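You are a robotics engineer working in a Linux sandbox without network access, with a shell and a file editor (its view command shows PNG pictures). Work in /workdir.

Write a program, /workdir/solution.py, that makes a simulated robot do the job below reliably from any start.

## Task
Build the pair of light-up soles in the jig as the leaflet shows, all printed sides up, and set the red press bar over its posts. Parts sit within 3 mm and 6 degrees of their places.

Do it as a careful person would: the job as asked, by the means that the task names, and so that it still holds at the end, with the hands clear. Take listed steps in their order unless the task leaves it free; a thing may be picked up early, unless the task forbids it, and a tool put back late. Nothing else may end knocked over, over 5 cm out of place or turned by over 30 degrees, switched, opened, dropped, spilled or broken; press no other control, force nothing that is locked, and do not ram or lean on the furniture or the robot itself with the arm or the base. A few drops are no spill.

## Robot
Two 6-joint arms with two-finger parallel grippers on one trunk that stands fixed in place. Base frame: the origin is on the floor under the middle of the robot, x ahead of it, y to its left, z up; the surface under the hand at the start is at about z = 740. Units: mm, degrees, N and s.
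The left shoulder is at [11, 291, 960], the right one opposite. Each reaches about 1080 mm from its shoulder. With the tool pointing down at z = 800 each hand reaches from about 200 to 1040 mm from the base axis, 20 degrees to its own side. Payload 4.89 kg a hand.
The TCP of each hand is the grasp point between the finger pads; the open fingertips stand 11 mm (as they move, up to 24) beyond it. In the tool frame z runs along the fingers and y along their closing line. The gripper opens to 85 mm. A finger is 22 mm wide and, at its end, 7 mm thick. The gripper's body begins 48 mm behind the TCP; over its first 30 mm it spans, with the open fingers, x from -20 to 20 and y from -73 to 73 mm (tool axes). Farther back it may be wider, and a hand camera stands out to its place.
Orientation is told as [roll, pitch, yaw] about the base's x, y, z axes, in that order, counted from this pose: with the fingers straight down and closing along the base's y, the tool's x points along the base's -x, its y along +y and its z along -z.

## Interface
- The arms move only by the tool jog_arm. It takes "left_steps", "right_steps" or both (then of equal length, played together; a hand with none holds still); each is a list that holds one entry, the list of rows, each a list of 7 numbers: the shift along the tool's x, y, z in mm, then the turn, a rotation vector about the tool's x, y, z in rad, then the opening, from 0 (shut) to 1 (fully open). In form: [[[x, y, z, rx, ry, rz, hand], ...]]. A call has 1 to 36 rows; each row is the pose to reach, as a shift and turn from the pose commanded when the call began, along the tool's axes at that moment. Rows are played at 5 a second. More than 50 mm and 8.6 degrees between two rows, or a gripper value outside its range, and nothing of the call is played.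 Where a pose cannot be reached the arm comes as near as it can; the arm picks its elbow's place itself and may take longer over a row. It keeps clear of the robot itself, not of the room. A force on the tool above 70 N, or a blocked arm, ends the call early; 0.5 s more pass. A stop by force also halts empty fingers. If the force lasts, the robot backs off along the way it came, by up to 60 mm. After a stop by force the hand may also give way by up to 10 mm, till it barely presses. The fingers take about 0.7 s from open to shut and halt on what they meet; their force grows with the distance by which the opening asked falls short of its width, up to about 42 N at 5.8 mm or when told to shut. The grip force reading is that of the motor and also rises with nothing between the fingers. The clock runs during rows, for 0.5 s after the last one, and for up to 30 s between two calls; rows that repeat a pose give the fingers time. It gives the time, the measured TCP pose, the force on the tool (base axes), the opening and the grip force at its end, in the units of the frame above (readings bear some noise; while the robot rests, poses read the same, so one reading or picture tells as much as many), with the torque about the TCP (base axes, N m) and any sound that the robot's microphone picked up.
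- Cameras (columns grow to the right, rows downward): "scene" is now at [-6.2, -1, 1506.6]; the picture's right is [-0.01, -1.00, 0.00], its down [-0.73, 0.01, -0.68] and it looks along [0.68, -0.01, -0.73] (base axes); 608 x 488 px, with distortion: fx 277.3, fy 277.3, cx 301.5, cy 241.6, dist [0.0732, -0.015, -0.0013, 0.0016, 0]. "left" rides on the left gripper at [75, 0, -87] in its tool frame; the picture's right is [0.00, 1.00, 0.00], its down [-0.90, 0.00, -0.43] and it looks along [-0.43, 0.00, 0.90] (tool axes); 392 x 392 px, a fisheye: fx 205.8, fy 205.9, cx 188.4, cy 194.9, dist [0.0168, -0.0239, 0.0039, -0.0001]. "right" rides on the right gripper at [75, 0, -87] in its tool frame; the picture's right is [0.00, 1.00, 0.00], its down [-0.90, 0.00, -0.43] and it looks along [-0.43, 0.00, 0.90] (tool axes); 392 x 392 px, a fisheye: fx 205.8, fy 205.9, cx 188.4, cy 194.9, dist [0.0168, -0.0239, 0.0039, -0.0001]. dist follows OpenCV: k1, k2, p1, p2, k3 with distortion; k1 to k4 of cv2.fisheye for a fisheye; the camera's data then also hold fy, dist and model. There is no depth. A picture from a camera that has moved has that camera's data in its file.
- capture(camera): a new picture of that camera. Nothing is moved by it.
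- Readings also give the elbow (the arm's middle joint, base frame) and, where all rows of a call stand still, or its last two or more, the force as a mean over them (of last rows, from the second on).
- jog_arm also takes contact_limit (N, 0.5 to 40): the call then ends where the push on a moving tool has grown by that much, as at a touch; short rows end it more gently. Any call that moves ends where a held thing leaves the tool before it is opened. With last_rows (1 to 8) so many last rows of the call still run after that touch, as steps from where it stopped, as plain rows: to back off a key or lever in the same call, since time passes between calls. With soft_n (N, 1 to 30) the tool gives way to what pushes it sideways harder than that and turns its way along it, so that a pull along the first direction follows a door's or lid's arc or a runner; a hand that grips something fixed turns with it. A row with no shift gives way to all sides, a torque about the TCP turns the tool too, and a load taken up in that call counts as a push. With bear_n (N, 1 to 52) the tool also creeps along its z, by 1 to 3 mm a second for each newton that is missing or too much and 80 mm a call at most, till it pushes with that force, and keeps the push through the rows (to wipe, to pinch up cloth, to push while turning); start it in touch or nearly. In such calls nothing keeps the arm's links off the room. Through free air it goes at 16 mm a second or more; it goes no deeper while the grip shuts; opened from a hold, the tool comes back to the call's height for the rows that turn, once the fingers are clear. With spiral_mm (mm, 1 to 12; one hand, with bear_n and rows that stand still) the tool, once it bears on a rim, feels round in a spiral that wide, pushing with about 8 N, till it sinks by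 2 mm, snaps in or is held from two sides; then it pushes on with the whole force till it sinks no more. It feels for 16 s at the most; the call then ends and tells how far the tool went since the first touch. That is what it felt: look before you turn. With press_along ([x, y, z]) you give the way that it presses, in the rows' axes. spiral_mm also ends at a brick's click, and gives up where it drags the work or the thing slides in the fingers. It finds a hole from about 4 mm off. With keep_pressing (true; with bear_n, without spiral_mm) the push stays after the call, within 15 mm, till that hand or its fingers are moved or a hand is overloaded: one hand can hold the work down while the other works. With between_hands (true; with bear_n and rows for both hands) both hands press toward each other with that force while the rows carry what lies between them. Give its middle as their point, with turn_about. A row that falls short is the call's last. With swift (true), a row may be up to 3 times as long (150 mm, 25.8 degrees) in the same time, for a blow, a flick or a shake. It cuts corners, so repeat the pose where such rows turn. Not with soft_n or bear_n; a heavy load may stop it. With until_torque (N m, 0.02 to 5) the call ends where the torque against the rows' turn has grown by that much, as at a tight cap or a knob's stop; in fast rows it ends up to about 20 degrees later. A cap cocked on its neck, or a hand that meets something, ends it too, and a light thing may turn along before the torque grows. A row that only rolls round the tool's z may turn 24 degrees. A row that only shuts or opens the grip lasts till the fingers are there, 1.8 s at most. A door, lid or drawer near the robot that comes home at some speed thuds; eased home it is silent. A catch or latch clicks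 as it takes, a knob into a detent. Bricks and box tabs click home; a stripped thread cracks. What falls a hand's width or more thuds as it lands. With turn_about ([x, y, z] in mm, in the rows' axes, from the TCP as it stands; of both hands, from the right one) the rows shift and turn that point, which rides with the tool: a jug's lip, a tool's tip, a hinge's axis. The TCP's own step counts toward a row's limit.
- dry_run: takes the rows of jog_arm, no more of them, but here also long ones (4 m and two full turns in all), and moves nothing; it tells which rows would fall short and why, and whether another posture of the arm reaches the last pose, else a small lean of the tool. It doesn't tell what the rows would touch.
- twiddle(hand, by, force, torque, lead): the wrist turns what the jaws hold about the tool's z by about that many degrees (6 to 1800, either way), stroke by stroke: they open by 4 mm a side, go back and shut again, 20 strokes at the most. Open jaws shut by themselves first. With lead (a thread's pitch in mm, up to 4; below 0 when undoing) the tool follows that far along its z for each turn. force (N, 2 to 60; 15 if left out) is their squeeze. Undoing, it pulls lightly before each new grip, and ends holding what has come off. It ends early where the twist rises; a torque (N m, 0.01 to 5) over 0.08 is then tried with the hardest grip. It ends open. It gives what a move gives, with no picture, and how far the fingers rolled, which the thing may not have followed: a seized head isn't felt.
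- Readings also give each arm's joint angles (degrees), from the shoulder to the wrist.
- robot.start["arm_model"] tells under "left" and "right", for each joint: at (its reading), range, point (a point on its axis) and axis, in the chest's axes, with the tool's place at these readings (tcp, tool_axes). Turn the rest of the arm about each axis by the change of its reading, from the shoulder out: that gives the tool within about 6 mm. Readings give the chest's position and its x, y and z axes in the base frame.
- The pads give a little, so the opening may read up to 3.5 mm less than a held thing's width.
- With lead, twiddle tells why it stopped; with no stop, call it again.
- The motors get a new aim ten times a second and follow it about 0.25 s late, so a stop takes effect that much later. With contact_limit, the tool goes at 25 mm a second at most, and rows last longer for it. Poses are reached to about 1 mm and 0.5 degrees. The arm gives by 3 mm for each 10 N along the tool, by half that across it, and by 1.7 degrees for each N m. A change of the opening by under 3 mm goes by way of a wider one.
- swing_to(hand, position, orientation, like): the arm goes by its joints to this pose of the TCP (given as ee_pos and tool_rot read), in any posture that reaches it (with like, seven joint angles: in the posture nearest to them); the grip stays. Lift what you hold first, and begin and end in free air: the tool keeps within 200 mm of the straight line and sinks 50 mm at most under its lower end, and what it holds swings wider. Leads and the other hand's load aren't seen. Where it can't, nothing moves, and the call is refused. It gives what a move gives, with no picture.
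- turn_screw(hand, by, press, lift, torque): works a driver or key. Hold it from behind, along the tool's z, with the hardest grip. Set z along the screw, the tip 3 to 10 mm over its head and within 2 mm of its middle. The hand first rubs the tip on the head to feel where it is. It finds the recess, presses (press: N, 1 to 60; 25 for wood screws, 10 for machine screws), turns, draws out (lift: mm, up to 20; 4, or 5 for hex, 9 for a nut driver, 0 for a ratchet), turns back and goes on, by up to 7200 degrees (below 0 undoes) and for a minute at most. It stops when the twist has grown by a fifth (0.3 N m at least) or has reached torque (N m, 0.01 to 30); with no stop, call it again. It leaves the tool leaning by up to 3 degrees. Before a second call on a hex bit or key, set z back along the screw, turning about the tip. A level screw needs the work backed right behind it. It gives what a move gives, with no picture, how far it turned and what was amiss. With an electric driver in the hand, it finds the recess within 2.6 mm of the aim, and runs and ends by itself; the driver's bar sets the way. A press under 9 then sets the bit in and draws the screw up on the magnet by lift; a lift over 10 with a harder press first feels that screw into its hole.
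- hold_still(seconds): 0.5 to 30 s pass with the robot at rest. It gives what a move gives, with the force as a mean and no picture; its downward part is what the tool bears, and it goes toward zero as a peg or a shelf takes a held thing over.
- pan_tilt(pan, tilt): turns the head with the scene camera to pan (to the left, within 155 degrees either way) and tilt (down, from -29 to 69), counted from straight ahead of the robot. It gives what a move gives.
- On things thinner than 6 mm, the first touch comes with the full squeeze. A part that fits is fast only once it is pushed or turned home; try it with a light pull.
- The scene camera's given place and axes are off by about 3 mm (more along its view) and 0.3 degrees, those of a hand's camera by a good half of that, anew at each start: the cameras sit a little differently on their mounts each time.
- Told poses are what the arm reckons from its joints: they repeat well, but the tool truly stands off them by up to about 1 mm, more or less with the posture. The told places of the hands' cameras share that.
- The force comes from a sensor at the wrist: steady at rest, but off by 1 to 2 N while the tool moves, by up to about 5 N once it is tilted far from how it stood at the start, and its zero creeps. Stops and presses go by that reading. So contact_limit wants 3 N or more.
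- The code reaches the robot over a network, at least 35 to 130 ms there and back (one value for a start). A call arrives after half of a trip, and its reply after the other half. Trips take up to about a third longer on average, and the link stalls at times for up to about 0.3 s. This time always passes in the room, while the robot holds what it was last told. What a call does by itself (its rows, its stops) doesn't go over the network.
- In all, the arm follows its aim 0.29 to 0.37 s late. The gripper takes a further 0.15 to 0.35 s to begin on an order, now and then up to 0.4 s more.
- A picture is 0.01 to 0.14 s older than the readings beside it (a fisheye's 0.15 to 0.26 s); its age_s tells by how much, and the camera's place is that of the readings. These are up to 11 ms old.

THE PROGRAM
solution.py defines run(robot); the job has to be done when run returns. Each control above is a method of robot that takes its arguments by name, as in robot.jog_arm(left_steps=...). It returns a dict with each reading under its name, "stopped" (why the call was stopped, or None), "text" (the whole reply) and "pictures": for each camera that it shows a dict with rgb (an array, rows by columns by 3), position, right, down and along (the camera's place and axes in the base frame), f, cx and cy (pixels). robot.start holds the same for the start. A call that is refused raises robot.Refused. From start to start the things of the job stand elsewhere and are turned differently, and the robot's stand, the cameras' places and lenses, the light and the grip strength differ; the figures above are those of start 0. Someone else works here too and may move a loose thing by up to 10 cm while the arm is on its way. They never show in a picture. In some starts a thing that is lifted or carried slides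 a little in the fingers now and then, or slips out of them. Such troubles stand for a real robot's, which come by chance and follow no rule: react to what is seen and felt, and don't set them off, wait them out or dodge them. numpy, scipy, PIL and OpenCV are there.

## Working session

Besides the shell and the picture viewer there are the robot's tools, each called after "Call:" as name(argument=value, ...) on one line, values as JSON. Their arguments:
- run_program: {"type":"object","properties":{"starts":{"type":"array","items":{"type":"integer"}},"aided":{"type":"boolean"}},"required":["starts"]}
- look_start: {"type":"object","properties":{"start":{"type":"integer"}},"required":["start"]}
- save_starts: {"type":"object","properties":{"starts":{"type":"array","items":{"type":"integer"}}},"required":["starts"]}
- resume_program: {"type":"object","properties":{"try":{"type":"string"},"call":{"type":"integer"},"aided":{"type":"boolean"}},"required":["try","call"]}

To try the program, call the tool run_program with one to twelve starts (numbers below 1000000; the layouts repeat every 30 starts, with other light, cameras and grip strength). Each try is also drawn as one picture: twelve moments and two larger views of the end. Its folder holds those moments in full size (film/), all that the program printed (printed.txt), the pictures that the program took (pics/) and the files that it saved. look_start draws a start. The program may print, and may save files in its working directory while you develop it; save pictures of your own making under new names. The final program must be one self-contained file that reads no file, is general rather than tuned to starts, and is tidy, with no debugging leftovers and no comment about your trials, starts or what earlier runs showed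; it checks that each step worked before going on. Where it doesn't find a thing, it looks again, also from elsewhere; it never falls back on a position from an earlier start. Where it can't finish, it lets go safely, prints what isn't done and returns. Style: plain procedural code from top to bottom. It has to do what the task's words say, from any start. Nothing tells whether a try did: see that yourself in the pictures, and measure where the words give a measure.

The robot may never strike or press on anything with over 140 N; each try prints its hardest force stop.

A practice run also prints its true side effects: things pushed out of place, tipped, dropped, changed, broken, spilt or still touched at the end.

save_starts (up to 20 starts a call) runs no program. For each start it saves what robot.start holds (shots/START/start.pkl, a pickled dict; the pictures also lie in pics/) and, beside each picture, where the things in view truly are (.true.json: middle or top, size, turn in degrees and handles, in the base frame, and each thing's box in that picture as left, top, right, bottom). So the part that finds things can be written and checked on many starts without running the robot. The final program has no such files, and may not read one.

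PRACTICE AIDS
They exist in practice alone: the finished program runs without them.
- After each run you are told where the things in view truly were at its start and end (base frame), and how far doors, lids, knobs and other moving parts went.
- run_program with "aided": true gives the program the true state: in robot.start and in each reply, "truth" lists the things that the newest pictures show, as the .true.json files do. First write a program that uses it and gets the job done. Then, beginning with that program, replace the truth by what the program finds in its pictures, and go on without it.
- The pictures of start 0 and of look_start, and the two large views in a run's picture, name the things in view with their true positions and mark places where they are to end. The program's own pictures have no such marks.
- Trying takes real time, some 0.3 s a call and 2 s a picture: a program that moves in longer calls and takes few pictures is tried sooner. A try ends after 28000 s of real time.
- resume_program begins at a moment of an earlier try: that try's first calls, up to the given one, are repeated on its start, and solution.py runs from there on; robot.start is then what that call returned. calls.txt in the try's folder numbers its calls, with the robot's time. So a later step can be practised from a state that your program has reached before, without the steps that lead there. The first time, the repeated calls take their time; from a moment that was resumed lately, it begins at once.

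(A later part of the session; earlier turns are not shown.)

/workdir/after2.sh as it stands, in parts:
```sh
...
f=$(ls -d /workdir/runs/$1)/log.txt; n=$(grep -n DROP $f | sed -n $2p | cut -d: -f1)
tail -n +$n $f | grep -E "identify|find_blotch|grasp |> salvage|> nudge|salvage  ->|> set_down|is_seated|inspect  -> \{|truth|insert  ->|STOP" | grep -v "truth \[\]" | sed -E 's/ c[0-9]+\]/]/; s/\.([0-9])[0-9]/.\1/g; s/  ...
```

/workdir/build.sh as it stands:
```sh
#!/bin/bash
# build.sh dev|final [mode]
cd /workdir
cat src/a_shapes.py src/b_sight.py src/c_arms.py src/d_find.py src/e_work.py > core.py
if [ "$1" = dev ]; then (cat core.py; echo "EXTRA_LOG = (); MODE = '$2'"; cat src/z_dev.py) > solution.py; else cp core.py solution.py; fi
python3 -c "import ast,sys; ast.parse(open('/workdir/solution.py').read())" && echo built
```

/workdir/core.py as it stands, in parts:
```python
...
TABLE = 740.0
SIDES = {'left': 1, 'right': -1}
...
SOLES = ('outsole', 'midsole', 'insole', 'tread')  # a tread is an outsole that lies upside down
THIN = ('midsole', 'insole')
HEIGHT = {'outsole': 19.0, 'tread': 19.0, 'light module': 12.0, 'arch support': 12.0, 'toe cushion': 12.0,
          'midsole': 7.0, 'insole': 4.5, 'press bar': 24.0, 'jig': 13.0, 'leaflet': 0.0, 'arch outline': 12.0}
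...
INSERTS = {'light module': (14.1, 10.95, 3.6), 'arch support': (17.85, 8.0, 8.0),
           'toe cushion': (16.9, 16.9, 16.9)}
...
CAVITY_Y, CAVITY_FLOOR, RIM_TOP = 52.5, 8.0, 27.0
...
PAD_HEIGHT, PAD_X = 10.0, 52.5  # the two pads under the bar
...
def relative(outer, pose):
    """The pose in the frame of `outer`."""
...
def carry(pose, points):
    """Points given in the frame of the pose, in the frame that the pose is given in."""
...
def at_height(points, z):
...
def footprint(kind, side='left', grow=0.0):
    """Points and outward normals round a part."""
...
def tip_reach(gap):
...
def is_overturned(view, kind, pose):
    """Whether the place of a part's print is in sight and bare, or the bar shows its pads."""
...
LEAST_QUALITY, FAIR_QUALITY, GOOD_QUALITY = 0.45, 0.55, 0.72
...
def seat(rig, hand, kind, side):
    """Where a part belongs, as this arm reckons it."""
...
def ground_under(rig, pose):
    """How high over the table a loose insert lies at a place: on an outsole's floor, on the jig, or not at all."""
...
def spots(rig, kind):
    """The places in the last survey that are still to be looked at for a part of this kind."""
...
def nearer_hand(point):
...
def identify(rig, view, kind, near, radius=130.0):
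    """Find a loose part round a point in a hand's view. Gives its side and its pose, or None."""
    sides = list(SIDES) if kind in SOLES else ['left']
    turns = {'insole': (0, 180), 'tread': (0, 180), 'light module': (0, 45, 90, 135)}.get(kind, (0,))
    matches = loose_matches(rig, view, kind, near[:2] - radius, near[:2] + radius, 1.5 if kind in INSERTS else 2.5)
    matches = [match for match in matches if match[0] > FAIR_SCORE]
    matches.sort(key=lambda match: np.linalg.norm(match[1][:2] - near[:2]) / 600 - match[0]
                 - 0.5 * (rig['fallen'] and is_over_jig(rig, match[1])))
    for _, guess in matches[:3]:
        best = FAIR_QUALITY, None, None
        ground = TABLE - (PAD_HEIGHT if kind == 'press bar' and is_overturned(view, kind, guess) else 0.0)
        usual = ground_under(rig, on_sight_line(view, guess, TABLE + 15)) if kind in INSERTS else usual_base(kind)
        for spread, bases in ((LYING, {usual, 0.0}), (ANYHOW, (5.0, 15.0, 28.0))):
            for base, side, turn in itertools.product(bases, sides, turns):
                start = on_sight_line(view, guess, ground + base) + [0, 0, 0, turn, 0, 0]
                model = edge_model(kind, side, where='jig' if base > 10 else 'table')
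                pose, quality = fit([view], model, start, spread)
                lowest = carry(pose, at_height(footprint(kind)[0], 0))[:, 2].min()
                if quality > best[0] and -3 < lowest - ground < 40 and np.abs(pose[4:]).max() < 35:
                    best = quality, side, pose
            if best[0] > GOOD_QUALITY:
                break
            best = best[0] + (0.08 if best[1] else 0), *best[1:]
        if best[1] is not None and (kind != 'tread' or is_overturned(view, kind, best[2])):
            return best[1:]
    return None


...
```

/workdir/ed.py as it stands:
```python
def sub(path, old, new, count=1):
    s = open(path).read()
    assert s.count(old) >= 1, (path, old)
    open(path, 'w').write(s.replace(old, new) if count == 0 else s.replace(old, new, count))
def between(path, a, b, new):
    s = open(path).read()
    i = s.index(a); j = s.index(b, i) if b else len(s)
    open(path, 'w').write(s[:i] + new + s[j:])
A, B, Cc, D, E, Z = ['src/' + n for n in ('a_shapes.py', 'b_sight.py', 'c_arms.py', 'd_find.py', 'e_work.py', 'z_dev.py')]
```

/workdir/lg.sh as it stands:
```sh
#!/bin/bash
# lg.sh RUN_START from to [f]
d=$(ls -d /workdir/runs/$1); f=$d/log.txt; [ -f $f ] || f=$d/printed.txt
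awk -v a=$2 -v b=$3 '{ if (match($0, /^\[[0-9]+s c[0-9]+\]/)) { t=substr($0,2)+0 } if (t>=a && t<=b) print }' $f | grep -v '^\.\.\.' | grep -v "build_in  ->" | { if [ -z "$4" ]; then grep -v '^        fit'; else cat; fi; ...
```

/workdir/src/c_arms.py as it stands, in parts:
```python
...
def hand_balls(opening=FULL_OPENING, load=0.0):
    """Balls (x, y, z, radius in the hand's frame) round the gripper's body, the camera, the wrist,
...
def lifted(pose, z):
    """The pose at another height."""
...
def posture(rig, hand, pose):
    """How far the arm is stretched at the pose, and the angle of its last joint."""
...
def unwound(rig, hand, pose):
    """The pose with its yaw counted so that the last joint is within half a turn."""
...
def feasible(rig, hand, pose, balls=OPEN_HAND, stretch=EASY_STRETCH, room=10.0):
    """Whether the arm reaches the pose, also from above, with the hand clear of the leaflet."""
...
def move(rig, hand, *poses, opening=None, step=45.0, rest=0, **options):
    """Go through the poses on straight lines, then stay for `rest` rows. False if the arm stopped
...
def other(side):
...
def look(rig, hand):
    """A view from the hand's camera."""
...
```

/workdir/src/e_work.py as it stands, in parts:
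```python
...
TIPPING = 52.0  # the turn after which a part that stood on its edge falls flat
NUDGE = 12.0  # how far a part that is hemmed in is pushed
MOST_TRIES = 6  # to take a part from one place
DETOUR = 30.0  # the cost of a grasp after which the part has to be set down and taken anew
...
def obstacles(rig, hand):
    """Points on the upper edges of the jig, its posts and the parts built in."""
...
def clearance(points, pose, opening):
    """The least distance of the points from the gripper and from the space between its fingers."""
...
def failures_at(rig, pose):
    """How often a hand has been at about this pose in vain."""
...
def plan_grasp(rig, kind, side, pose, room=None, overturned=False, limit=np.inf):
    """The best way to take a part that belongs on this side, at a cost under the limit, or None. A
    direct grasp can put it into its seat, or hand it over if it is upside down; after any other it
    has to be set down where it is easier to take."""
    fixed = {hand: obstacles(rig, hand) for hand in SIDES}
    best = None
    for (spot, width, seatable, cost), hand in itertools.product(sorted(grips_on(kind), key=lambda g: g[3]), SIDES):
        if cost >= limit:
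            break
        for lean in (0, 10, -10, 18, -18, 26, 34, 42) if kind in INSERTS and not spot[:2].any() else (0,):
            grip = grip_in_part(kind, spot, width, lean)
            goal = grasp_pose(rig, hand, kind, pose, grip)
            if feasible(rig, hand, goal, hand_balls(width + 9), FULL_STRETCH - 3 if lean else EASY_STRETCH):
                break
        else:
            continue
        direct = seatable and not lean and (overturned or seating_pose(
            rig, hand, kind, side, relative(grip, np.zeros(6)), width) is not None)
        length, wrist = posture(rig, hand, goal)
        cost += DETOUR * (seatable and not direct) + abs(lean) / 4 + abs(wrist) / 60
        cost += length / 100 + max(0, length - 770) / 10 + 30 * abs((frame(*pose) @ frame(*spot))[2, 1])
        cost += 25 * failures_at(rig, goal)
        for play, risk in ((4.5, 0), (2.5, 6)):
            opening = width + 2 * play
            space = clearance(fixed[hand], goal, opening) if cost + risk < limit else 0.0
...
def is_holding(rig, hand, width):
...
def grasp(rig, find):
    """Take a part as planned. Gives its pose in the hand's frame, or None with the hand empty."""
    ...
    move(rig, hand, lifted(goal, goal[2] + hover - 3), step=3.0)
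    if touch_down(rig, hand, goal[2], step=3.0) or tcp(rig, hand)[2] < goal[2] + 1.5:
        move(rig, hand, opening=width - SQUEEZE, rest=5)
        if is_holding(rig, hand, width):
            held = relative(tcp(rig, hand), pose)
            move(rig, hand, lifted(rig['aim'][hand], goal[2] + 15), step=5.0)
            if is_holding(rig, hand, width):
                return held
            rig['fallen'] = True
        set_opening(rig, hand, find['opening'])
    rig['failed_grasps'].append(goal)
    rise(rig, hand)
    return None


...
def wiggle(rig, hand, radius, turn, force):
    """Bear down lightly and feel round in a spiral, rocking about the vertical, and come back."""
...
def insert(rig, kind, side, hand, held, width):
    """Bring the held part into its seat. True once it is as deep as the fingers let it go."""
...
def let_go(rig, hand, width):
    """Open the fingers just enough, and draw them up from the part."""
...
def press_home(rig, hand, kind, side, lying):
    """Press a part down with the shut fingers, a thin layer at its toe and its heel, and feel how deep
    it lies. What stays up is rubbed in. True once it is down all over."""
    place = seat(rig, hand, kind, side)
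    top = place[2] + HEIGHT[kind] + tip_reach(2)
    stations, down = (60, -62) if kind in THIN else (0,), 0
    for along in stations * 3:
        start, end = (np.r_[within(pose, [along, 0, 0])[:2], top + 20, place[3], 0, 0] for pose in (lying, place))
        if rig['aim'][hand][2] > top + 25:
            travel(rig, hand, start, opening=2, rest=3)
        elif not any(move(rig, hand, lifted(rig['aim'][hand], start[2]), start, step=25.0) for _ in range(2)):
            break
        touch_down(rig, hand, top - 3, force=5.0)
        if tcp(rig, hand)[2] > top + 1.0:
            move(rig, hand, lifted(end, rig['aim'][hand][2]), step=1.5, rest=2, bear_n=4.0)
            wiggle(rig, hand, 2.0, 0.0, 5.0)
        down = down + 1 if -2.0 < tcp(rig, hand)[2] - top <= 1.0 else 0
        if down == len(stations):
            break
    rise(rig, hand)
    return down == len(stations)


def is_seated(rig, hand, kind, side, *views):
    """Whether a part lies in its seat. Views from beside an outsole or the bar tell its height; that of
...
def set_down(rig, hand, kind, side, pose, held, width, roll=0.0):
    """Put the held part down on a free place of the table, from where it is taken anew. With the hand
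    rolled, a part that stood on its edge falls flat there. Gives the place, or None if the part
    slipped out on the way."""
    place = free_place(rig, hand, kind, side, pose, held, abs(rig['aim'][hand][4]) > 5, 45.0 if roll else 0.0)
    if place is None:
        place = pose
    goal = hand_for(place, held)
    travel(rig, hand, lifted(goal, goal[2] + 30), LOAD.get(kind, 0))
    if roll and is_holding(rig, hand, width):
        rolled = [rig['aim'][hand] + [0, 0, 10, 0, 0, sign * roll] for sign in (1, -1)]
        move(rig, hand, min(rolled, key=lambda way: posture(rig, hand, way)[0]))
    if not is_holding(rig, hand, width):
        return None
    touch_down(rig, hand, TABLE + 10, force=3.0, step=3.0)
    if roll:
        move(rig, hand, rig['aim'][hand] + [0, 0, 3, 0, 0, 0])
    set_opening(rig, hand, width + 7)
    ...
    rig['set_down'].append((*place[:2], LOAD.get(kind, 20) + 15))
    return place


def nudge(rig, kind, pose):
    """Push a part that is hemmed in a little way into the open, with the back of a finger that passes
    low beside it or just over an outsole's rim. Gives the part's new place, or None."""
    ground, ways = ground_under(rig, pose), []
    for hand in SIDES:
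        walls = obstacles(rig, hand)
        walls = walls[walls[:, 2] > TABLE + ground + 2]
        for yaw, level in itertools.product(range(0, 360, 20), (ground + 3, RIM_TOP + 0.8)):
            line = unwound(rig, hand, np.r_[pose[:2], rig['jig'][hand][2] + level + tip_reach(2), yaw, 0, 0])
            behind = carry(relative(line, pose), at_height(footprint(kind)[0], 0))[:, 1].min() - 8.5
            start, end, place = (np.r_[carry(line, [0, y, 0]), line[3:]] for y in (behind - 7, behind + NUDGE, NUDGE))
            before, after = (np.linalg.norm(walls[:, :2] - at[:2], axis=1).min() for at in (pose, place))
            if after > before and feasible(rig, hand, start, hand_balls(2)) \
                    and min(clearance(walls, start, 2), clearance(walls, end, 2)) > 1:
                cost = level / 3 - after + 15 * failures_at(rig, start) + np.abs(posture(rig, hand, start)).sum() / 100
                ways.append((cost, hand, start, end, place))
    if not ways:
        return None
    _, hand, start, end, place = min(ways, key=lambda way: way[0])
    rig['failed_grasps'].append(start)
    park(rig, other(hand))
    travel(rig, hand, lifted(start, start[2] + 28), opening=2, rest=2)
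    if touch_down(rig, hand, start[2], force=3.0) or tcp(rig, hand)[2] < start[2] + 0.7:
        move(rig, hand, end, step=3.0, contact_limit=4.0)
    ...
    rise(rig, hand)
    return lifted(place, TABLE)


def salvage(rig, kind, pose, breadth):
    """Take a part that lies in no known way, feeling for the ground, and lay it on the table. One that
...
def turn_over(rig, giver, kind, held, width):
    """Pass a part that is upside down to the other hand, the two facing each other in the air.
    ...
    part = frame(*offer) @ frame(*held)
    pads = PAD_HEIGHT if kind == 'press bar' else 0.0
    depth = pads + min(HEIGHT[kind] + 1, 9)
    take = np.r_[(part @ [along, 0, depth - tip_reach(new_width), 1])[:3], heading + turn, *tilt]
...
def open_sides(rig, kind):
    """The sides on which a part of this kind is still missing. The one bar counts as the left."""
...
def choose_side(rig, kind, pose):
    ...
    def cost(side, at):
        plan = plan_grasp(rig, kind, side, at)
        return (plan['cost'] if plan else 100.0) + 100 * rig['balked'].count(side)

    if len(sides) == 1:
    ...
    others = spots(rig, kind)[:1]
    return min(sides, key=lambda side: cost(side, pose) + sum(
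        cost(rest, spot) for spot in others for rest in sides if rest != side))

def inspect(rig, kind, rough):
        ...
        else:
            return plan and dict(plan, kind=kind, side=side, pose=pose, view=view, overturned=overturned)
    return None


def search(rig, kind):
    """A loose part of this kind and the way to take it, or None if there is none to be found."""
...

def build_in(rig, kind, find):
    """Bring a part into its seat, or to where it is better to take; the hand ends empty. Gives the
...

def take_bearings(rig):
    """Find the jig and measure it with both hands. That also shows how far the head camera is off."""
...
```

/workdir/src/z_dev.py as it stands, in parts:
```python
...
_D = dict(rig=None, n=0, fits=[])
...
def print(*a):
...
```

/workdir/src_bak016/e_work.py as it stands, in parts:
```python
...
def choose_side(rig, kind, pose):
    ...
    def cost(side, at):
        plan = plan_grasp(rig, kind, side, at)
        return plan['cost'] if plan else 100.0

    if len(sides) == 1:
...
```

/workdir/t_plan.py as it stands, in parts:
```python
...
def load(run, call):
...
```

View /workdir/v/m.png

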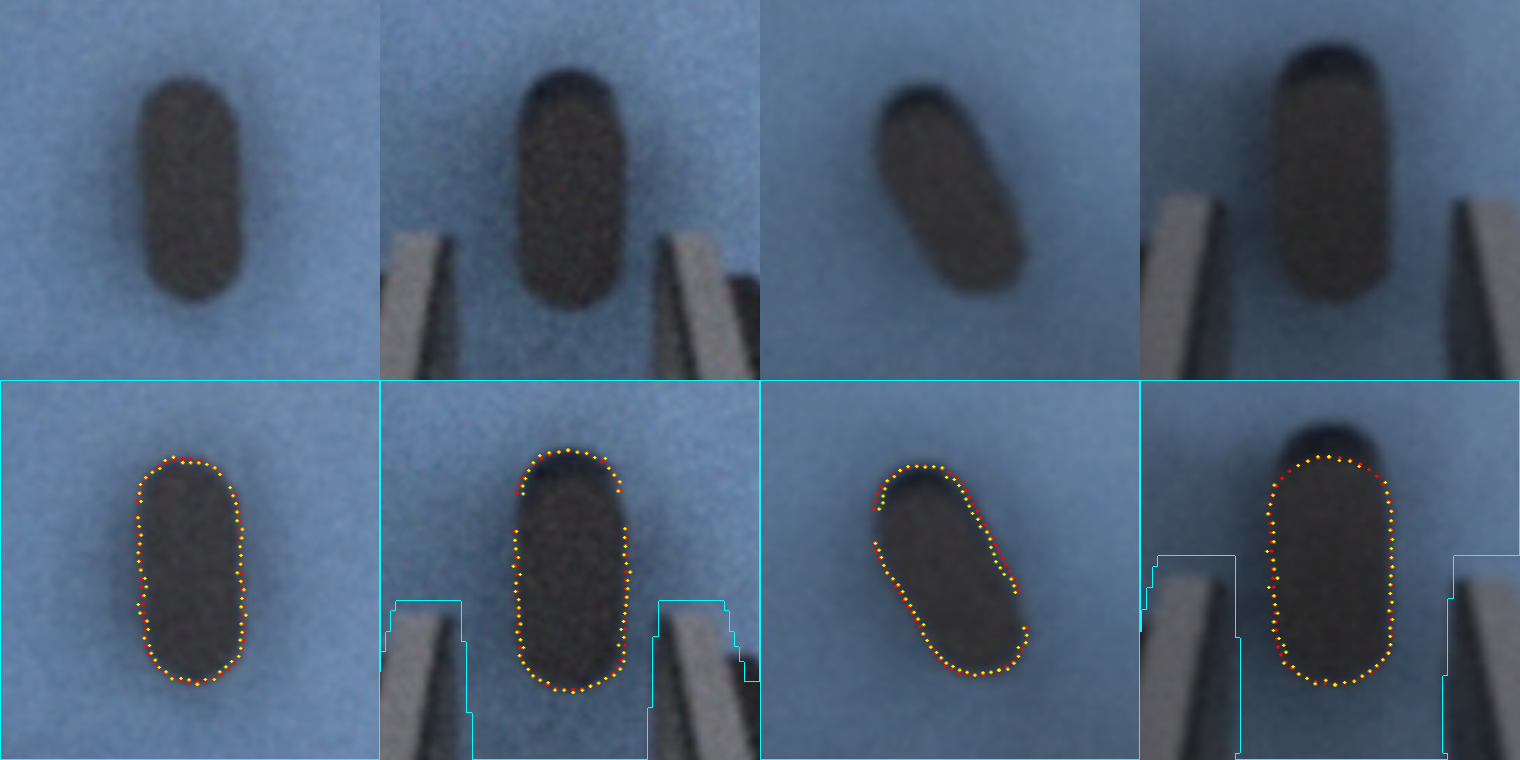

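```bash
cd /workdir && cat src/x_ins.py | head -30; echo; n=$(grep -c DROP runs/020_start126/log.txt); ./after2.sh 020_start126 $n 24; echo; n=$(grep -c DROP runs/020_start127/log.txt); ./after2.sh 020_start127 $n 30
```

```text
np.set_printoptions(precision=2, suppress=True, linewidth=220)
def run(robot):
    start = robot.start
    rig = dict(robot=robot, reading=start, aim={}, opening={'left': 14.8, 'right': 85}, leaflet=None)
    for hand in SIDES: rig['aim'][hand] = tcp(rig, hand)
    h = 'left'
    P = np.array([610.0, 102.2, 790, -0.6, -0.3, 0])
    def sync(p):
        rig['reading'] = robot.swing_to(hand=h, position=p[:3].tolist(), orientation=p[:2:-1].tolist(), like=rig['reading']['left_joint angles'])
        rig['aim'][h] = p.copy()
    def say(tag):
        r = rig['reading']
        print(tag, tcp(rig, h) - lifted(P, 781.3), r[h + '_contact_force'], r[h + '_wrist_torque'], round(r['t'], 1), [l for l in r['text'].split('\n') if not l.startswith(('left', 'right', 'chest', 'head', 't:'))])
    for off in ((0, 0, 0), (0.6, 0, 0), (-0.6, 0, 0), (1.2, 0, 0), (-1.2, 0, 0), (0, 0.8, 0), (0, -0.8, 0), (2, -1.5, 0), (0, 0, 3)):
        p = P + [off[0], off[1], 0, off[2], 0, 0]
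        sync(lifted(p, 795))
        move(rig, h, lifted(p, 788.5), step=3., rest=1)
        say(f'--- {off} hover')
        touch_down(rig, h, lifted(p, 779), force=6, step=1.5)
        say('touch')
        if tcp(rig, h)[2] > 783:
            rig['reading'] = robot.jog_arm(left_steps=[[[0,0,0,0,0,0,14.8/85]] * 3], bear_n=10, spiral_mm=3)
            say('spiral')
        rig['aim'][h] = tcp(rig, h)
        move(rig, h, lifted(rig['aim'][h], 795), step=3.)
    pic = robot.capture(camera=h)
    for i in range(12): print('.' * 200)

[434s] insert -> False 
[440s] is_seated [left midsole left] -> False 
 truth [('left mids', [556.0, 360.0, 743.0], 6.0, 0), ('right mid', [586.0, -104.0, 759.0], -9.0, 0)]
 (2 None)
[451s] identify [midsole] -> [left (555.4 360.0 740.6 5.9 -0.0 0.0)] 
[458s] identify [midsole] -> [right (586.6 -105.1 756.6 -9.2 0.0 -0.0)] 
[458s] inspect -> {hand=right grip=(-28 0 23.2 0 0 0) width=50.7 opening=59.7 direct=True cost=5.3
[468s] grasp [] -> (28.2 0.3 -23.5 0.2 -0.0 -0.3) 
[474s] insert -> True 
 move right touch STOP (675.2 147.4 787.8 0.1 -0.1 -0.2) gap 0.0 
 move right touch STOP (553.5 145.6 787.8 0.1 -0.1 -0.1) gap 0.0 
[493s] is_seated [right midsole right] -> True 
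 truth [('left mids', [556.0, 360.0, 743.0], 6.0, 0), ('right mid', [615.0, 148.0, 760.0], 0.0, 0)]
 (2 None)
[506s] identify [midsole] -> [left (555.1 360.1 740.5 5.8 -0.1 0.0)] 
[509s] identify [midsole] -> [left (555.3 360.8 741.0 5.5 -0 0.0)] 
[511s] identify [midsole] -> [left (555.1 360 740.6 5.8 -0.0 -0)] 
[519s] identify [midsole] -> [left (595.3 257.7 778.1 -0.4 2.0 -5.9)] 
[528s] identify [midsole] -> [left (554.8 359.5 740.6 5.8 0.0 0.0)] 
[530s] identify [midsole] -> [left (555.3 360.0 740.6 5.8 -0.0 -0.0)] 
[533s] identify [midsole] -> [left (555.4 359.7 741.0 5.9 0.0 -0.0)] 
[535s] identify [midsole] -> [left (555.4 360.0 740.8 5.9 -0.0 -0)] 
 (2 None)
[543s] identify [midsole] -> [left (555.0 359.9 740.6 5.8 -0.0 0.0)] 

[617s] insert -> False 
[623s] is_seated [right press bar left] -> False 
 truth [('press bar', [660.0, -187.0, 761.0], -36.0, 11)]
 (3 None)
[641s] identify [press bar] -> [left (611.0 -256.3 762.5 53.6 7.6 -0.5)] 
[644s] identify [press bar] -> [left (649.7 -200.6 759.0 53.7 4.3 3.1)] 
[646s] identify [press bar] -> [left (610.4 -256.4 765.2 53.6 8.0 -0.3)] 
 (1 None)
[648s] find_blotch [press bar] -> {pose=(659.5 -190.6 760 53.9 0 0) breadth=32.9} 
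[650s] identify [press bar] -> [left (661.5 -188.7 740.2 54.1 0.0 0.0)] 
[652s] identify [press bar] -> [left (604.5 -264 766.3 53.6 8.1 -0.1)] 
 (1 None)
[655s] find_blotch [press bar] -> {pose=(659.9 -190.2 760 53.6 0 0) breadth=32.9} 
[657s] identify [press bar] -> [left (603.4 -261.2 756.7 53.6 7.9 9.2)] 
 (1 None)
[659s] find_blotch [press bar] -> {pose=(658.9 -190.3 760 52.9 0 0) breadth=33.0} 
[661s] identify [press bar] -> [left (608.4 -259.2 764.9 53.6 7.6 -0.5)] 
[663s] identify [press bar] -> [left (665.2 -182.6 758.0 53.6 7.6 -0.3)] 
[666s] identify [press bar] -> [left (608.6 -258.5 765.4 53.6 8.3 0.0)] 
 (3 None)
[709s] identify [press bar] -> [left (607.9 -260.3 763.3 53.6 7.4 -0.2)] 
 (1 None)
[711s] find_blotch [press bar] -> {pose=(659.8 -190.2 760 53.8 0 0) breadth=33.0} 
[713s] identify [press bar] -> [left (607.0 -265.1 761.4 53.6 7.6 -7.3)] 
[715s] identify [press bar] -> [left (660.6 -187.3 759.9 53.7 6.2 -0.6)] 
[718s] identify [press bar] -> [left (661.6 -188.8 740.1 54.2 0.0 0)] 
[720s] identify [press bar] -> [left (610.8 -256.1 764.3 53.6 8.0 -0.3)] 
[722s] identify [press bar] -> [left (661.7 -188.0 758.0 53.5 7.1 -0.6)] 
[724s] identify [press bar] -> [left (609.4 -257.7 764.7 53.6 7.6 0.0)] 
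 (1 None)
```

```bash
cd /workdir && W=170 ./lg.sh 020_start127 640 649 f | grep -E "fit|identify|blotch" | head -30; W=170 ./lg.sh 020_start126 506 506 f | grep fit | head -2
```

```text
[641s c378]   identify [press bar] -> [left (611.05 -256.33 762.54 53.65 7.67 -0.54)] 
        fit [76] (660.22 -190.51 738.99 54.29 0.37 -0.01) q=0.54
        fit [76] (658.33 -187.93 749.83 53.67 7.78 5.72) q=0.95
        fit [76] (658.36 -187.94 749.87 53.67 7.77 5.61) q=0.93
        fit [76] (649.75 -200.69 759.09 53.77 4.37 3.1) q=0.56
[644s c380]   identify [press bar] -> [left (649.75 -200.69 759.09 53.77 4.37 3.1)] 
        fit [77] (658.98 -192.19 741.26 54.35 -0.03 0.01) q=0.51
        fit [77] (658.54 -187.88 749.41 53.65 7.85 5.68) q=0.95
        fit [77] (658.57 -187.86 749.45 53.65 7.91 5.62) q=0.95
        fit [77] (658.58 -187.86 749.47 53.65 7.91 5.6) q=0.95
        fit [77] (607.55 -264.15 740.47 54.43 -0.16 -0.01) q=0.31
        fit [77] (600.6 -264.91 755.87 53.67 7.48 10.17) q=0.58
        fit [77] (608.8 -258.86 765.36 53.64 7.93 -0.56) q=0.59
        fit [77] (610.41 -256.46 765.24 53.63 8.04 -0.32) q=0.61
[646s c382]   identify [press bar] -> [left (610.41 -256.46 765.24 53.63 8.04 -0.32)] 
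        fit [78] (660.34 -190.5 739.07 54.33 0.33 -0.01) q=0.53
        fit [78] (658.44 -188.01 749.82 53.66 7.91 5.4) q=0.94
        fit [78] (668.44 -175.26 750.73 53.66 8.39 3.34) q=0.68
        fit [78] (649.02 -200.52 758.6 53.6 4.25 4.94) q=0.51
        fit [78] (608.02 -263.3 740.49 54.4 -0.14 -0) q=0.24
        fit [78] (613.98 -249.08 762.83 53.7 7.53 3.96) q=0.50
        fit [78] (613.86 -249.27 762.98 53.68 7.48 3.82) q=0.50
        fit [78] (614.1 -249.42 763.37 53.66 7.53 2.93) q=0.49
[648s c384]   identify [press bar] -> None 
[648s c384]   find_blotch [press bar] -> {pose=(659.5 -190.65 760 53.92 0 0) breadth=32.95} 
        fit [79] (661.56 -188.76 740.2 54.15 0.06 0.01) q=0.64
        fit [79] (671.11 -174.45 750.88 53.61 7.99 -0.24) q=0.73
        fit [79] (671.06 -174.41 750.89 53.6 8.13 -0.05) q=0.73
        fit [79] (670.86 -174.28 751 53.6 8.13 0.53) q=0.73
        fit [66] (554.56 358.93 753.09 4.32 0.25 -0.19) q=0.39
        fit [66] (556.61 358.09 755 6.32 0.04 -0.02) q=0.48
```

```bash
cd /workdir && cp -r src src_bak020 && python3 - <<'EOF'
from ed import *
# identify
sub(D, """        ground = TABLE - (PAD_HEIGHT if kind == 'press bar' and is_overturned(view, kind, guess) else 0.0)
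""", """        ground = TABLE - pads * is_overturned(view, kind, guess)
""")
sub(D, """    turns = {'insole': (0, 180)""", """    pads = PAD_HEIGHT if kind == 'press bar' else 0.0
    turns = {'insole': (0, 180)""")
sub(D, """-3 < lowest - ground < 40 and""", """-3 - pads < lowest - TABLE < 40 and""")
sub(D, """            if best[0] > GOOD_QUALITY:
                break
""", """            # An insert is too small to show a slight tilt; on the table it counts as level if that fits at all.
            if best[0] > (FAIR_QUALITY if kind in INSERTS and not usual else GOOD_QUALITY):
                break
""")
# an arch from an odd place is set down first
sub(E, """    fixed = {hand: obstacles(rig, hand) for hand in SIDES}
    best = None
""", """    fixed = {hand: obstacles(rig, hand) for hand in SIDES}
    # The tilt of an arch support can't be seen in the fingers, so it goes to its seat only from the flat table.
    level = kind != 'arch support' or (pose[2] < TABLE + 5 and np.abs(pose[4:]).max() < 4)
    best = None
""")
sub(E, "        direct = seatable and not lean and (overturned", "        direct = seatable and level and not lean and (overturned")
# press harder step by step
sub(E, """    for along in stations * 3:
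""", """    for force, along in itertools.product((5.0, 10.0, 16.0), stations):
""")
sub(E, """            move(rig, hand, lifted(end, rig['aim'][hand][2]), step=1.5, rest=2, bear_n=4.0)
            wiggle(rig, hand, 2.0, 0.0, 5.0)
""", """            move(rig, hand, lifted(end, rig['aim'][hand][2]), step=1.5, rest=2, bear_n=0.8 * force)
            wiggle(rig, hand, 2.0, 0.0, force)
""")
sub(E, "What stays up is rubbed in. True", "What stays up is rubbed in, harder each time. True")
# balked seats
sub(E, """        return (plan['cost'] if plan else 100.0) + 100 * rig['balked'].count(side)
""", """        return plan['cost'] if plan else 100.0
""")
sub(E, """    return min(sides, key=lambda side: cost(side, pose) + sum(
""", """    return min(sides, key=lambda side: 100 * rig['balked'].count(side) + cost(side, pose) + sum(
""")
between(E, "def build_in(rig, kind, find):", "def take_bearings(rig):", '''def settle(rig, hand, kind, side, *views):
    """Note a part as done if it lies in its seat. If it doesn't, it may lie anywhere on the jig."""
    seated = is_seated(rig, hand, kind, side, *views)
    if seated:
        rig['done'].append((kind, side))
    else:
        rig['astray'] = True
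    return seated


def build_in(rig, kind, find):
    """Bring a part into its seat, or to where it is better to take; the hand ends empty. Gives the
    place at which to look for it if it isn't in its seat yet."""
    if 'breadth' in find:
        return salvage(rig, kind, find['pose'], find['breadth'])
    if 'hand' not in find:
        return nudge(rig, kind, find['pose'])
    hand, side, pose, width = (find[key] for key in ('hand', 'side', 'pose', 'width'))
    held = grasp(rig, find)
    if held is None:
        return pose
    balked = False
    if find['direct'] and find['overturned']:
        hand, held, width = turn_over(rig, hand, find['kind'], held, width)
        side = other(side) if kind in SOLES else side
    elif find['direct'] and insert(rig, kind, side, hand, held, width):
        let_go(rig, hand, width)
        if settle(rig, hand, kind, side, *([] if kind in THIN or kind in INSERTS else [look(rig, hand)])):
            return None
        rig['balked'].append(side)
        return seat(rig, hand, kind, side)
    elif find['direct'] and is_holding(rig, hand, width):
        rig['balked'].append(side)
        balked = True
    place = set_down(rig, hand, kind, side, pose, held, width) if is_holding(rig, hand, width) else None
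    if place is None:
        let_go(rig, hand, width + 4)
    # A part that has slipped out may have fallen into its seat, and a seat that balks may be filled.
    if (place is None or balked) and side in open_sides(rig, kind) and settle(rig, hand, kind, side):
        return place
    return rig['jig'][hand] if place is None else place


def do_step(rig, kind):
    """Bring every part of one kind into its seat. True if they are all there."""
    rig.update(tried=[], failed_grasps=[], balked=[], astray=False)
    for _ in range(20):
        find = search(rig, kind) if open_sides(rig, kind) else None
        if find is None:
            break
        rig['tried'].append(find['pose'])
        place = build_in(rig, kind, find)
        if place is not None:
            spots(rig, kind).insert(0, place)
    return all(settle(rig, side, kind, side) for side in open_sides(rig, kind))


''')
for p in (D, E): sub(p, "rig['fallen']", "rig['astray']", 0)
# nudging long parts
sub(E, """        else:
            return plan and dict(plan, kind=kind, side=side, pose=pose, view=view, overturned=overturned)
""", """        elif not plan:
            return dict(pose=pose)
        else:
            return dict(plan, kind=kind, side=side, pose=pose, view=view, overturned=overturned)
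""")
sub(E, """    that lies in no known way or defies the grasps, it gives just the place and the breadth.\"\"\"""",
       """    that lies in no known way or defies the grasps, it gives just the place and the breadth; of a
    sole that is hemmed in, just the place.\"\"\"""")
between(E, "def nudge(rig, kind, pose):", "    if not ways:\n        return None\n    _, hand, start, end, place", '''def nudge(rig, kind, pose):
    """Push a part that is hemmed in a little way into the open, a long one at an end, with the back of a
    finger that passes low beside it or just over the jig or an outsole's rim. Gives the part's new place,
    or None."""
    ground, ways = ground_under(rig, pose), []
    stations, push = ((0,), 12.0) if kind in INSERTS else ((-55, 48), 25.0)
    levels = [level for level in (ground + 2, HEIGHT['jig'] + 1, RIM_TOP + 0.8)
              if ground < level < pose[2] - TABLE + HEIGHT[kind] - 1]
    for hand in SIDES:
        walls = obstacles(rig, hand)
        walls = walls[walls[:, 2] > TABLE + ground + 2]
        for along, yaw, level in itertools.product(stations, range(0, 360, 10), levels):
            spot = carry(pose, [along, 0, 0])
            line = unwound(rig, hand, np.r_[spot[:2], rig['jig'][hand][2] + level + tip_reach(2), yaw, 0, 0])
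            x, y, _ = carry(relative(line, pose), at_height(footprint(kind)[0], 0)).T
            behind = y[np.abs(x) < 11].min() - 8.5
            start, end, place = (np.r_[carry(line, [0, y, 0]), line[3:]] for y in (behind - 7, behind + push, push))
            before, after = (np.linalg.norm(walls[:, :2] - at[:2], axis=1).min() for at in (spot, place))
            if after > before and feasible(rig, hand, start, hand_balls(2)) \\
                    and min(clearance(walls, start, 2), clearance(walls, end, 2)) > 1:
                cost = level / 3 - after + 15 * failures_at(rig, start) + np.abs(posture(rig, hand, start)).sum() / 100
                ways.append((cost, hand, start, end, np.r_[pose[:2] + place[:2] - spot[:2], TABLE, pose[3:]]))
''')
sub(E, "    return lifted(place, TABLE)\n", "    return place\n")
sub(E, "NUDGE = 12.0  # how far a part that is hemmed in is pushed\n", "")
EOF
./build.sh dev && awk 'length>120 {print FILENAME": "FNR": "length}' src/[a-e]_*.py; ls runs/020_start126/rig*.pkl | sed 's/.*rig//; s/.pkl//' | sort -n | tr '\n' ' '; grep -n "> inspect" runs/020_start126/log.txt | sed -n 9,14p | cut -c1-100;  ls runs/020_start127/rig*.pkl | sed 's/.*rig//; s/.pkl//' | sort -n | tr '\n' ' '; ls runs/020_start12[02]/rig*.pkl | sed 's/.*start//; s/.pkl//' | sort -V | tr '\n' ' ' | cut -c1-600
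```

```text
built
29 35 53 59 78 98 120 142 166 188 210 233 248 254 256 281 287 290 294 302 306 312 314 320 324 328 332 336 346 350 356 358 362 370 372 376 382 386 168:[295s c166] > inspect [ arch support (744.15 -202.85 740 30 0 0)] {}
191:[332s c188] > inspect [ toe cushion (823.1 -216.9 740 0 0 0)] {}
214:[373s c210] > inspect [ toe cushion (835.1 -72.9 740 0 0 0)] {}
238:[413s c233] > inspect [ midsole (486.66 502.66 756 12 0 0)] {}
258:[440s c248] > inspect [ midsole (614.09 200.19 740.53 0.11 0 0)] {}
266:[447s c254] > inspect [ midsole (543.66 352.66 756 6 0 0)] {}
29 42 65 84 96 121 144 168 190 214 238 253 259 283 309 328 354 369 376 384 392 400 424 432 440 450 458 466 476 484 494 120/rig29 120/rig42 120/rig66 120/rig85 120/rig107 120/rig130 120/rig155 120/rig189 120/rig195 120/rig199 120/rig205 120/rig210 120/rig217 120/rig225 120/rig229 120/rig239 120/rig245 120/rig249 120/rig254 120/rig260 120/rig268 120/rig272 120/rig276 120/rig282 120/rig286 120/rig290 120/rig294 120/rig300 120/rig304 120/rig309 120/rig314 120/rig321 120/rig327 120/rig331 120/rig343 120/rig347 120/rig351 120/rig358 120/rig362 120/rig366 120/rig372 120/rig376 120/rig380 120/rig393 120/rig399 120/rig403 120/rig411 120/rig417 120/rig421 120/rig427 120/rig433 120/rig441 120/rig449 120/rig460 120/rig464
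```

```bash
cd /workdir && python3 - <<'EOF'
from ed import *
sub(E, "    return all(settle(rig, side, kind, side) for side in open_sides(rig, kind))", "    return all(settle(rig, nearer_hand(rig['jig']['left']), kind, side) for side in open_sides(rig, kind))")
open('src/z_dev.py','a').write('''if MODE.startswith('resume'):
    def _run(robot):
        _, folder, call, *more = MODE.split(':')
        rig, (kind, rough), _ = _pk.load(open(f'/workdir/runs/{folder}/rig{call}.pkl', 'rb'))
        rig.update(robot=robot, reading=robot.hold_still(seconds=0.5), tried=[], failed_grasps=[], balked=[], astray=True); _D['rig'] = rig
        kind = kind.replace('tread', 'outsole')
        if more: print('SETTLE', settle(rig, more[0], kind, more[1]))
        spots(rig, kind).insert(0, rough)
        _search = search
        def search2(rig, kind): rig['astray'] = True; return _search(rig, kind)
        globals()['search'] = search2
        print('Not done (dev)' if not do_step(rig, kind) else 'END ok', kind)
''')
EOF
./build.sh dev resume:020_start126:248; sed -n 246,250p runs/020_start126/calls.txt | cut -c1-100;  sed -n 187,191p runs/020_start120/calls.txt | cut -c1-100
```

```text
built
246 437.8 s jog_arm
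247 440.0 s jog_arm
248 440.1 s capture
249 441.9 s jog_arm
250 442.0 s capture
187 322.9 s jog_arm
188 324.0 s jog_arm
189 324.8 s swing_to
190 326.9 s jog_arm
191 326.9 s capture
```

Call:
resume_program(try="020_start126", call=248, aided=true)

```text
start 126: the program ran to its end; ended at 544 s after 64 calls; force stops 0; side effects: none; picture: runs/021_start126/film.png
truly, at the start (base frame, mm): left outsole middle [597.0, 18.0, 749.0], turned -98.0 degrees; light module middle [680.0, 371.0, 746.0], turned -115.0 degrees; arch support middle [738.0, 24.0, 746.0], turned -53.0 degrees; toe cushion middle [836.0, -72.0, 746.0], turned -176.0 degrees; left midsole middle [487.0, 501.0, 759.0], turned -80.0 degrees; left insole middle [569.0, -195.0, 758.0], turned -102.0 degrees; right outsole middle [462.0, 360.0, 749.0], turned 103.0 degrees; light module middle [643.0, 613.0, 746.0], turned 148.0 degrees; arch support middle [746.0, -202.0, 746.0], turned 124.0 degrees; toe cushion middle [824.0, -215.0, 746.0], turned 60.0 degrees; right midsole middle [586.0, -104.0, 759.0], turned -99.0 degrees; right insole middle [468.0, 592.0, 758.0], turned -77.0 degrees; press bar middle [665.0, -344.0, 752.0], turned 28.0 degrees; wooden rest middle [574.0, -149.0, 748.0], turned -101.0 degrees; leaflet middle [949.0, 181.0, 873.0], turned -90.0 degrees; wooden rest middle [474.0, 546.0, 748.0], turned -78.0 degrees
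truly, at the end (base frame, mm): left outsole middle [615.0, 252.0, 757.0], turned -90.0 degrees; light module middle [562.0, 148.0, 758.0], turned -89.0 degrees; arch support middle [604.0, 251.0, 758.0], turned -90.0 degrees; toe cushion middle [656.0, 148.0, 758.0], turned 170.0 degrees; left midsole middle [616.0, 252.0, 760.0], turned -90.0 degrees; left insole middle [569.0, -195.0, 758.0], turned -102.0 degrees; right outsole middle [616.0, 147.0, 757.0], turned -90.0 degrees; light module middle [562.0, 252.0, 758.0], turned 90.0 degrees; arch support middle [605.0, 148.0, 758.0], turned 90.0 degrees; toe cushion middle [656.0, 251.0, 758.0], turned 60.0 degrees; right midsole middle [615.0, 147.0, 760.0], turned -90.0 degrees; right insole middle [468.0, 592.0, 758.0], turned -77.0 degrees; press bar middle [665.0, -344.0, 752.0], turned 28.0 degrees; wooden rest middle [474.0, 545.0, 748.0], turned -78.0 degrees; wooden rest middle [575.0, -149.0, 748.0], turned -101.0 degrees; leaflet middle [949.0, 181.0, 873.0], turned -90.0 degrees
END ok midsole
END [544s c64] 10 done; views 12 cpu 5
```

```bash
cd /workdir && grep -E "nudge|grasp |inspect  ->|truth" runs/021_start126/log.txt | sed -E 's/\.([0-9])[0-9]/.\1/g; s/ kind=.*//' | cut -c1-130 | uniq; ./build.sh dev resume:020_start120:189:right:right
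```

```text
        truth [('left mids', [556.0, 360.0, 743.0], 6.0, 0), ('right mid', [586.0, -104.0, 759.0], -9.0, 0)]
[445s c5]   inspect  -> None 
        truth []
        truth [('left mids', [556.0, 360.0, 743.0], 6.0, 0), ('right mid', [586.0, -104.0, 759.0], -9.0, 0)]
[453s c9]   inspect  -> {pose=(555.3 360.0 740.7 5.9 -0.0 0.0)} 
[453s c9] > nudge [ midsole (555.3 360.0 740.7 5.9 -0.0 0.0)] {}
[463s c14]   nudge  -> (555.3 385.0 740 5.9 -0.0 0.0) 
        truth [('left mids', [558.0, 373.0, 743.0], -7.0, 0), ('right mid', [586.0, -104.0, 759.0], -9.0, 0)]
[465s c16]   inspect  -> {hand=left grip=(-28 0 23.2 0 0 0) width=50.7 opening=59.7 direct=True cost=3.8
[476s c22]   grasp [] -> (27.7 -0.0 -23.4 -0.0 -0.1 -0.1) 
        truth [('left mids', [616.0, 252.0, 760.0], 0.0, 0), ('right mid', [586.0, -104.0, 759.0], -9.0, 0)]
[510s c42]   inspect  -> {hand=right grip=(-28 0 23.2 0 0 0) width=50.7 opening=59.7 direct=True cost=5.2
[519s c48]   grasp [] -> (27.7 0.2 -23.6 0.2 0.3 -0.1) 
        truth [('left mids', [616.0, 252.0, 760.0], 0.0, 0), ('right mid', [615.0, 147.0, 760.0], 0.0, 0)]
built
```

Call:
resume_program(try="020_start120", call=189, aided=true)

```text
start 120: the program ran to its end; ended at 428 s after 62 calls; force stops 0; side effects: none; picture: runs/022_start120/film.png
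truly, at the start (base frame, mm): left outsole middle [746.0, -147.0, 749.0], turned -100.0 degrees; light module middle [838.0, 73.0, 746.0], turned 161.0 degrees; arch support middle [765.0, -350.0, 746.0], turned -150.0 degrees; toe cushion middle [782.0, -6.0, 746.0], turned -85.0 degrees; left midsole middle [574.0, 403.0, 759.0], turned -109.0 degrees; left insole middle [639.0, -348.0, 758.0], turned -95.0 degrees; right outsole middle [767.0, 232.0, 749.0], turned -112.0 degrees; light module middle [769.0, 394.0, 746.0], turned -139.0 degrees; arch support middle [927.0, -232.0, 746.0], turned 124.0 degrees; toe cushion middle [942.0, -307.0, 746.0], turned -72.0 degrees; right midsole middle [644.0, -255.0, 759.0], turned -92.0 degrees; right insole middle [602.0, 492.0, 758.0], turned -106.0 degrees; press bar middle [699.0, -503.0, 752.0], turned -34.0 degrees; wooden rest middle [639.0, -301.0, 748.0], turned -93.0 degrees
truly, at the end (base frame, mm): left outsole middle [665.0, 102.0, 757.0], turned -90.0 degrees; light module middle [611.0, -2.0, 758.0], turned 90.0 degrees; arch support middle [654.0, 102.0, 758.0], turned -90.0 degrees; toe cushion middle [786.0, -7.0, 746.0], turned -95.0 degrees; left midsole middle [574.0, 403.0, 759.0], turned -109.0 degrees; left insole middle [639.0, -348.0, 758.0], turned -95.0 degrees; right outsole middle [665.0, -3.0, 757.0], turned -90.0 degrees; light module middle [611.0, 101.0, 758.0], turned -90.0 degrees; arch support middle [654.0, -2.0, 758.0], turned 90.0 degrees; toe cushion middle [942.0, -307.0, 746.0], turned -72.0 degrees; right midsole middle [644.0, -255.0, 759.0], turned -92.0 degrees; press bar middle [699.0, -503.0, 752.0], turned -34.0 degrees; wooden rest middle [639.0, -301.0, 748.0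], turned -93.0 degrees; leaflet middle [989.0, 50.0, 873.0], turned -90.0 degrees
END ok arch support
END [428s c62] 6 done; views 8 cpu 3
```

```bash
cd /workdir && grep -vE "^        fit|> inspect" runs/022_start120/log.txt | sed -E 's/ T \[[^]]*\]//; s/\.([0-9])[0-9]/.\1/g; s/ kind=.*//; s/want.*F \[/F [/' | cut -c1-140 | head -48; grep -n "> inspect \[ press" runs/020_start127/log.txt | head -3 | cut -c1-100
```

```text
      move right touch STOP (654.3 -2.5 791.6 0.3 0.1 0.1) F [0.8, -0.4, 0.8] gap 0.0  
      move right bear ok (655.9 -3.2 791.6 0.3 0.1 0.1) F [0.6, -0.2, 2.0] gap 0.7  
      move right bear ok (655.6 -2.3 791.5 0.2 0.3 0.3) F [-0.5, 2.3, 5.9] gap 0.0  
      left the tool [429.7, 559.8, 1019.9] [656.0, -3.3, 801.3] 85.1 2.0
      move right  STOP (656 -3.4 801.3 0.2 0.1 0.2) F [-0.3, 0.7, 0.1] gap 2.0  
      move right touch STOP (654 -2.8 791.8 0.2 0.1 0.2) F [-0.6, 0.0, 1.7] gap 1.7  
      move right bear ok (656.4 -2.9 791 0.2 0.2 0.2) F [-0.7, -0.7, 7.1] gap 0.0  
      move right bear ok (657.1 -2.5 791.2 0.2 0.1 0.1) F [-0.7, -1.6, 11.0] gap 0.0  
      left the tool [429.9, 559.7, 1019.8] [656.1, -2.5, 800.4] 85.1 2.0
      move right  STOP (655.9 -2.5 800.4 0.3 0 0.1) F [-0.1, 0.2, 0.2] gap 2.0  
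      move right touch STOP (654 -2.9 791.7 0.3 0 0.1) F [-0.5, -0.3, 1.7] gap 0.0  
      move right bear ok (656 -2.8 791.1 0.4 0.2 0.2) F [-2.8, -1.8, 11.4] gap 0.0  
      move right bear ok (656.8 -2.5 791.1 0.3 -0.1 0.2) F [1.7, -1.3, 14.8] gap 0.0  
      left the tool [430.0, 559.7, 1019.6] [655.9, -3.0, 809.5] 85.1 2.0
      move right  STOP (655.8 -2.8 809.3 0.3 0.2 0.1) F [0.5, 0.0, 0.6] gap 2.0  
[364s c22]   press_home [right arch support right] -> False 
[364s c22]   is_seated [right arch support right] -> False 
        truth [('arch supp', [654.0, 102.0, 758.0], 0.0, 0), ('arch supp', [652.0, -2.0, 761.0], 180.0, 10)]
SETTLE False
[366s c24]   identify [arch support] -> [left (653.6 -2.2 756.1 -0.2 0 -0)] 
        truth [('arch supp', [654.0, 102.0, 758.0], 0.0, 0), ('arch supp', [652.0, -2.0, 761.0], 180.0, 10)]
[376s c28]   identify [arch support] -> [left (652.7 -2.5 756.9 0.3 0 -0)] 
        truth [('arch supp', [654.0, 102.0, 758.0], 0.0, 0), ('arch supp', [652.0, -2.0, 761.0], 180.0, 10)]
[376s c28]   inspect  -> {hand=left grip=(0 0 30.2 0 0 0) width=16.0 opening=25.0 direct=False cost=37.9
      move left touch ok (651.9 -2.4 782 0.8 -0.2 -0.1) F [0.1, -0.6, 0.6] gap 25.7  
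      move left  ok (651.9 -2.4 781.9 0.8 -0.2 -0.1) F [0.0, -0.3, 0.1] gap 16.5  
[385s c34]   grasp [] -> (-0.0 0.0 -30.1 -0.1 0.2 0.1) 
[385s c34] > set_down [ left arch support right (652.7 -2.5 756.9 0.3 0 -0) (-0.0 0.0 -30.1 -0.1 0.2 0.1) 16.0] {}
      move left touch STOP (510.2 19.7 769.7 0.4 -0.2 0) F [-0.1, -0.5, 0.8] gap 16.5  
      move left  ok (510.2 19.7 769.7 0.4 -0.2 0) F [0.0, -0.5, -0.1] gap 23.1  
[393s c38]   set_down  -> (510 20 740 0.1 0 0) 
[398s c42]   identify [arch support] -> [left (510.4 19.6 740.1 -0.4 -0.0 0)] 
        truth [('arch supp', [654.0, 102.0, 758.0], 0.0, 0), ('arch supp', [511.0, 20.0, 746.0], 179.0, 0)]
[398s c42]   inspect  -> {hand=left grip=(0 0 30.2 0 0 0) width=16.0 opening=25.0 direct=True cost=5.3
      move left touch ok (510.6 20.5 770.7 -0.6 -0.1 0) F [-0.3, -0.6, -0.5] gap 24.8  
      move left  ok (510.6 20.4 770.6 -1.1 -0.1 0) F [-0.1, -0.5, -0.4] gap 15.8  
[408s c48]   grasp [] -> (-0.1 -0.5 -30.2 0.1 0.0 0.0) 
[408s c48] > insert [ arch support right left (-0.1 -0.5 -30.2 0.1 0.0 0.0) 16.0] {}
[410s c50]   measure_held [left arch support right] -> (-0.3 -0.0 -29.9 0.0 -0.1 -0.0) 
      move left bear ok (653.9 -2.8 782.7 0.3 0 0.1) F [-1.3, 0.4, 4.2] gap 15.8  
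[414s c52]   insert  -> True 
      move left  ok (653.9 -2.7 782.8 0.3 0 0.1) F [0.3, -0.6, -0.1] gap 20.1  
      move left touch STOP (654.1 -2.3 787.9 0.4 0.2 0.2) F [0.0, -0.5, 0.4] gap 1.7  
[428s c62]   press_home [left arch support right] -> True 
[428s c62]   is_seated [left arch support right] -> True 
        truth [('arch supp', [654.0, 102.0, 758.0], 0.0, 0), ('arch supp', [654.0, -2.0, 758.0], 180.0, 0)]
END ok arch support
LATEST {('left outsole', True): ([665.0, 102.0, 757.0], 0.0, 0), ('light module', False): ([611.0, -2.0, 758.0], 180.0, 0), ('arch support',
393:[596s c354] > inspect [ press bar (695.64 -440.36 740 177 0 0)] {}
410:[623s c369] > inspect [ press bar (665.08 99.47 740.73 0.06 0 0)] {}
419:[637s c376] > inspect [ press bar (671.64 -191.36 740 60 0 0)] {}
```

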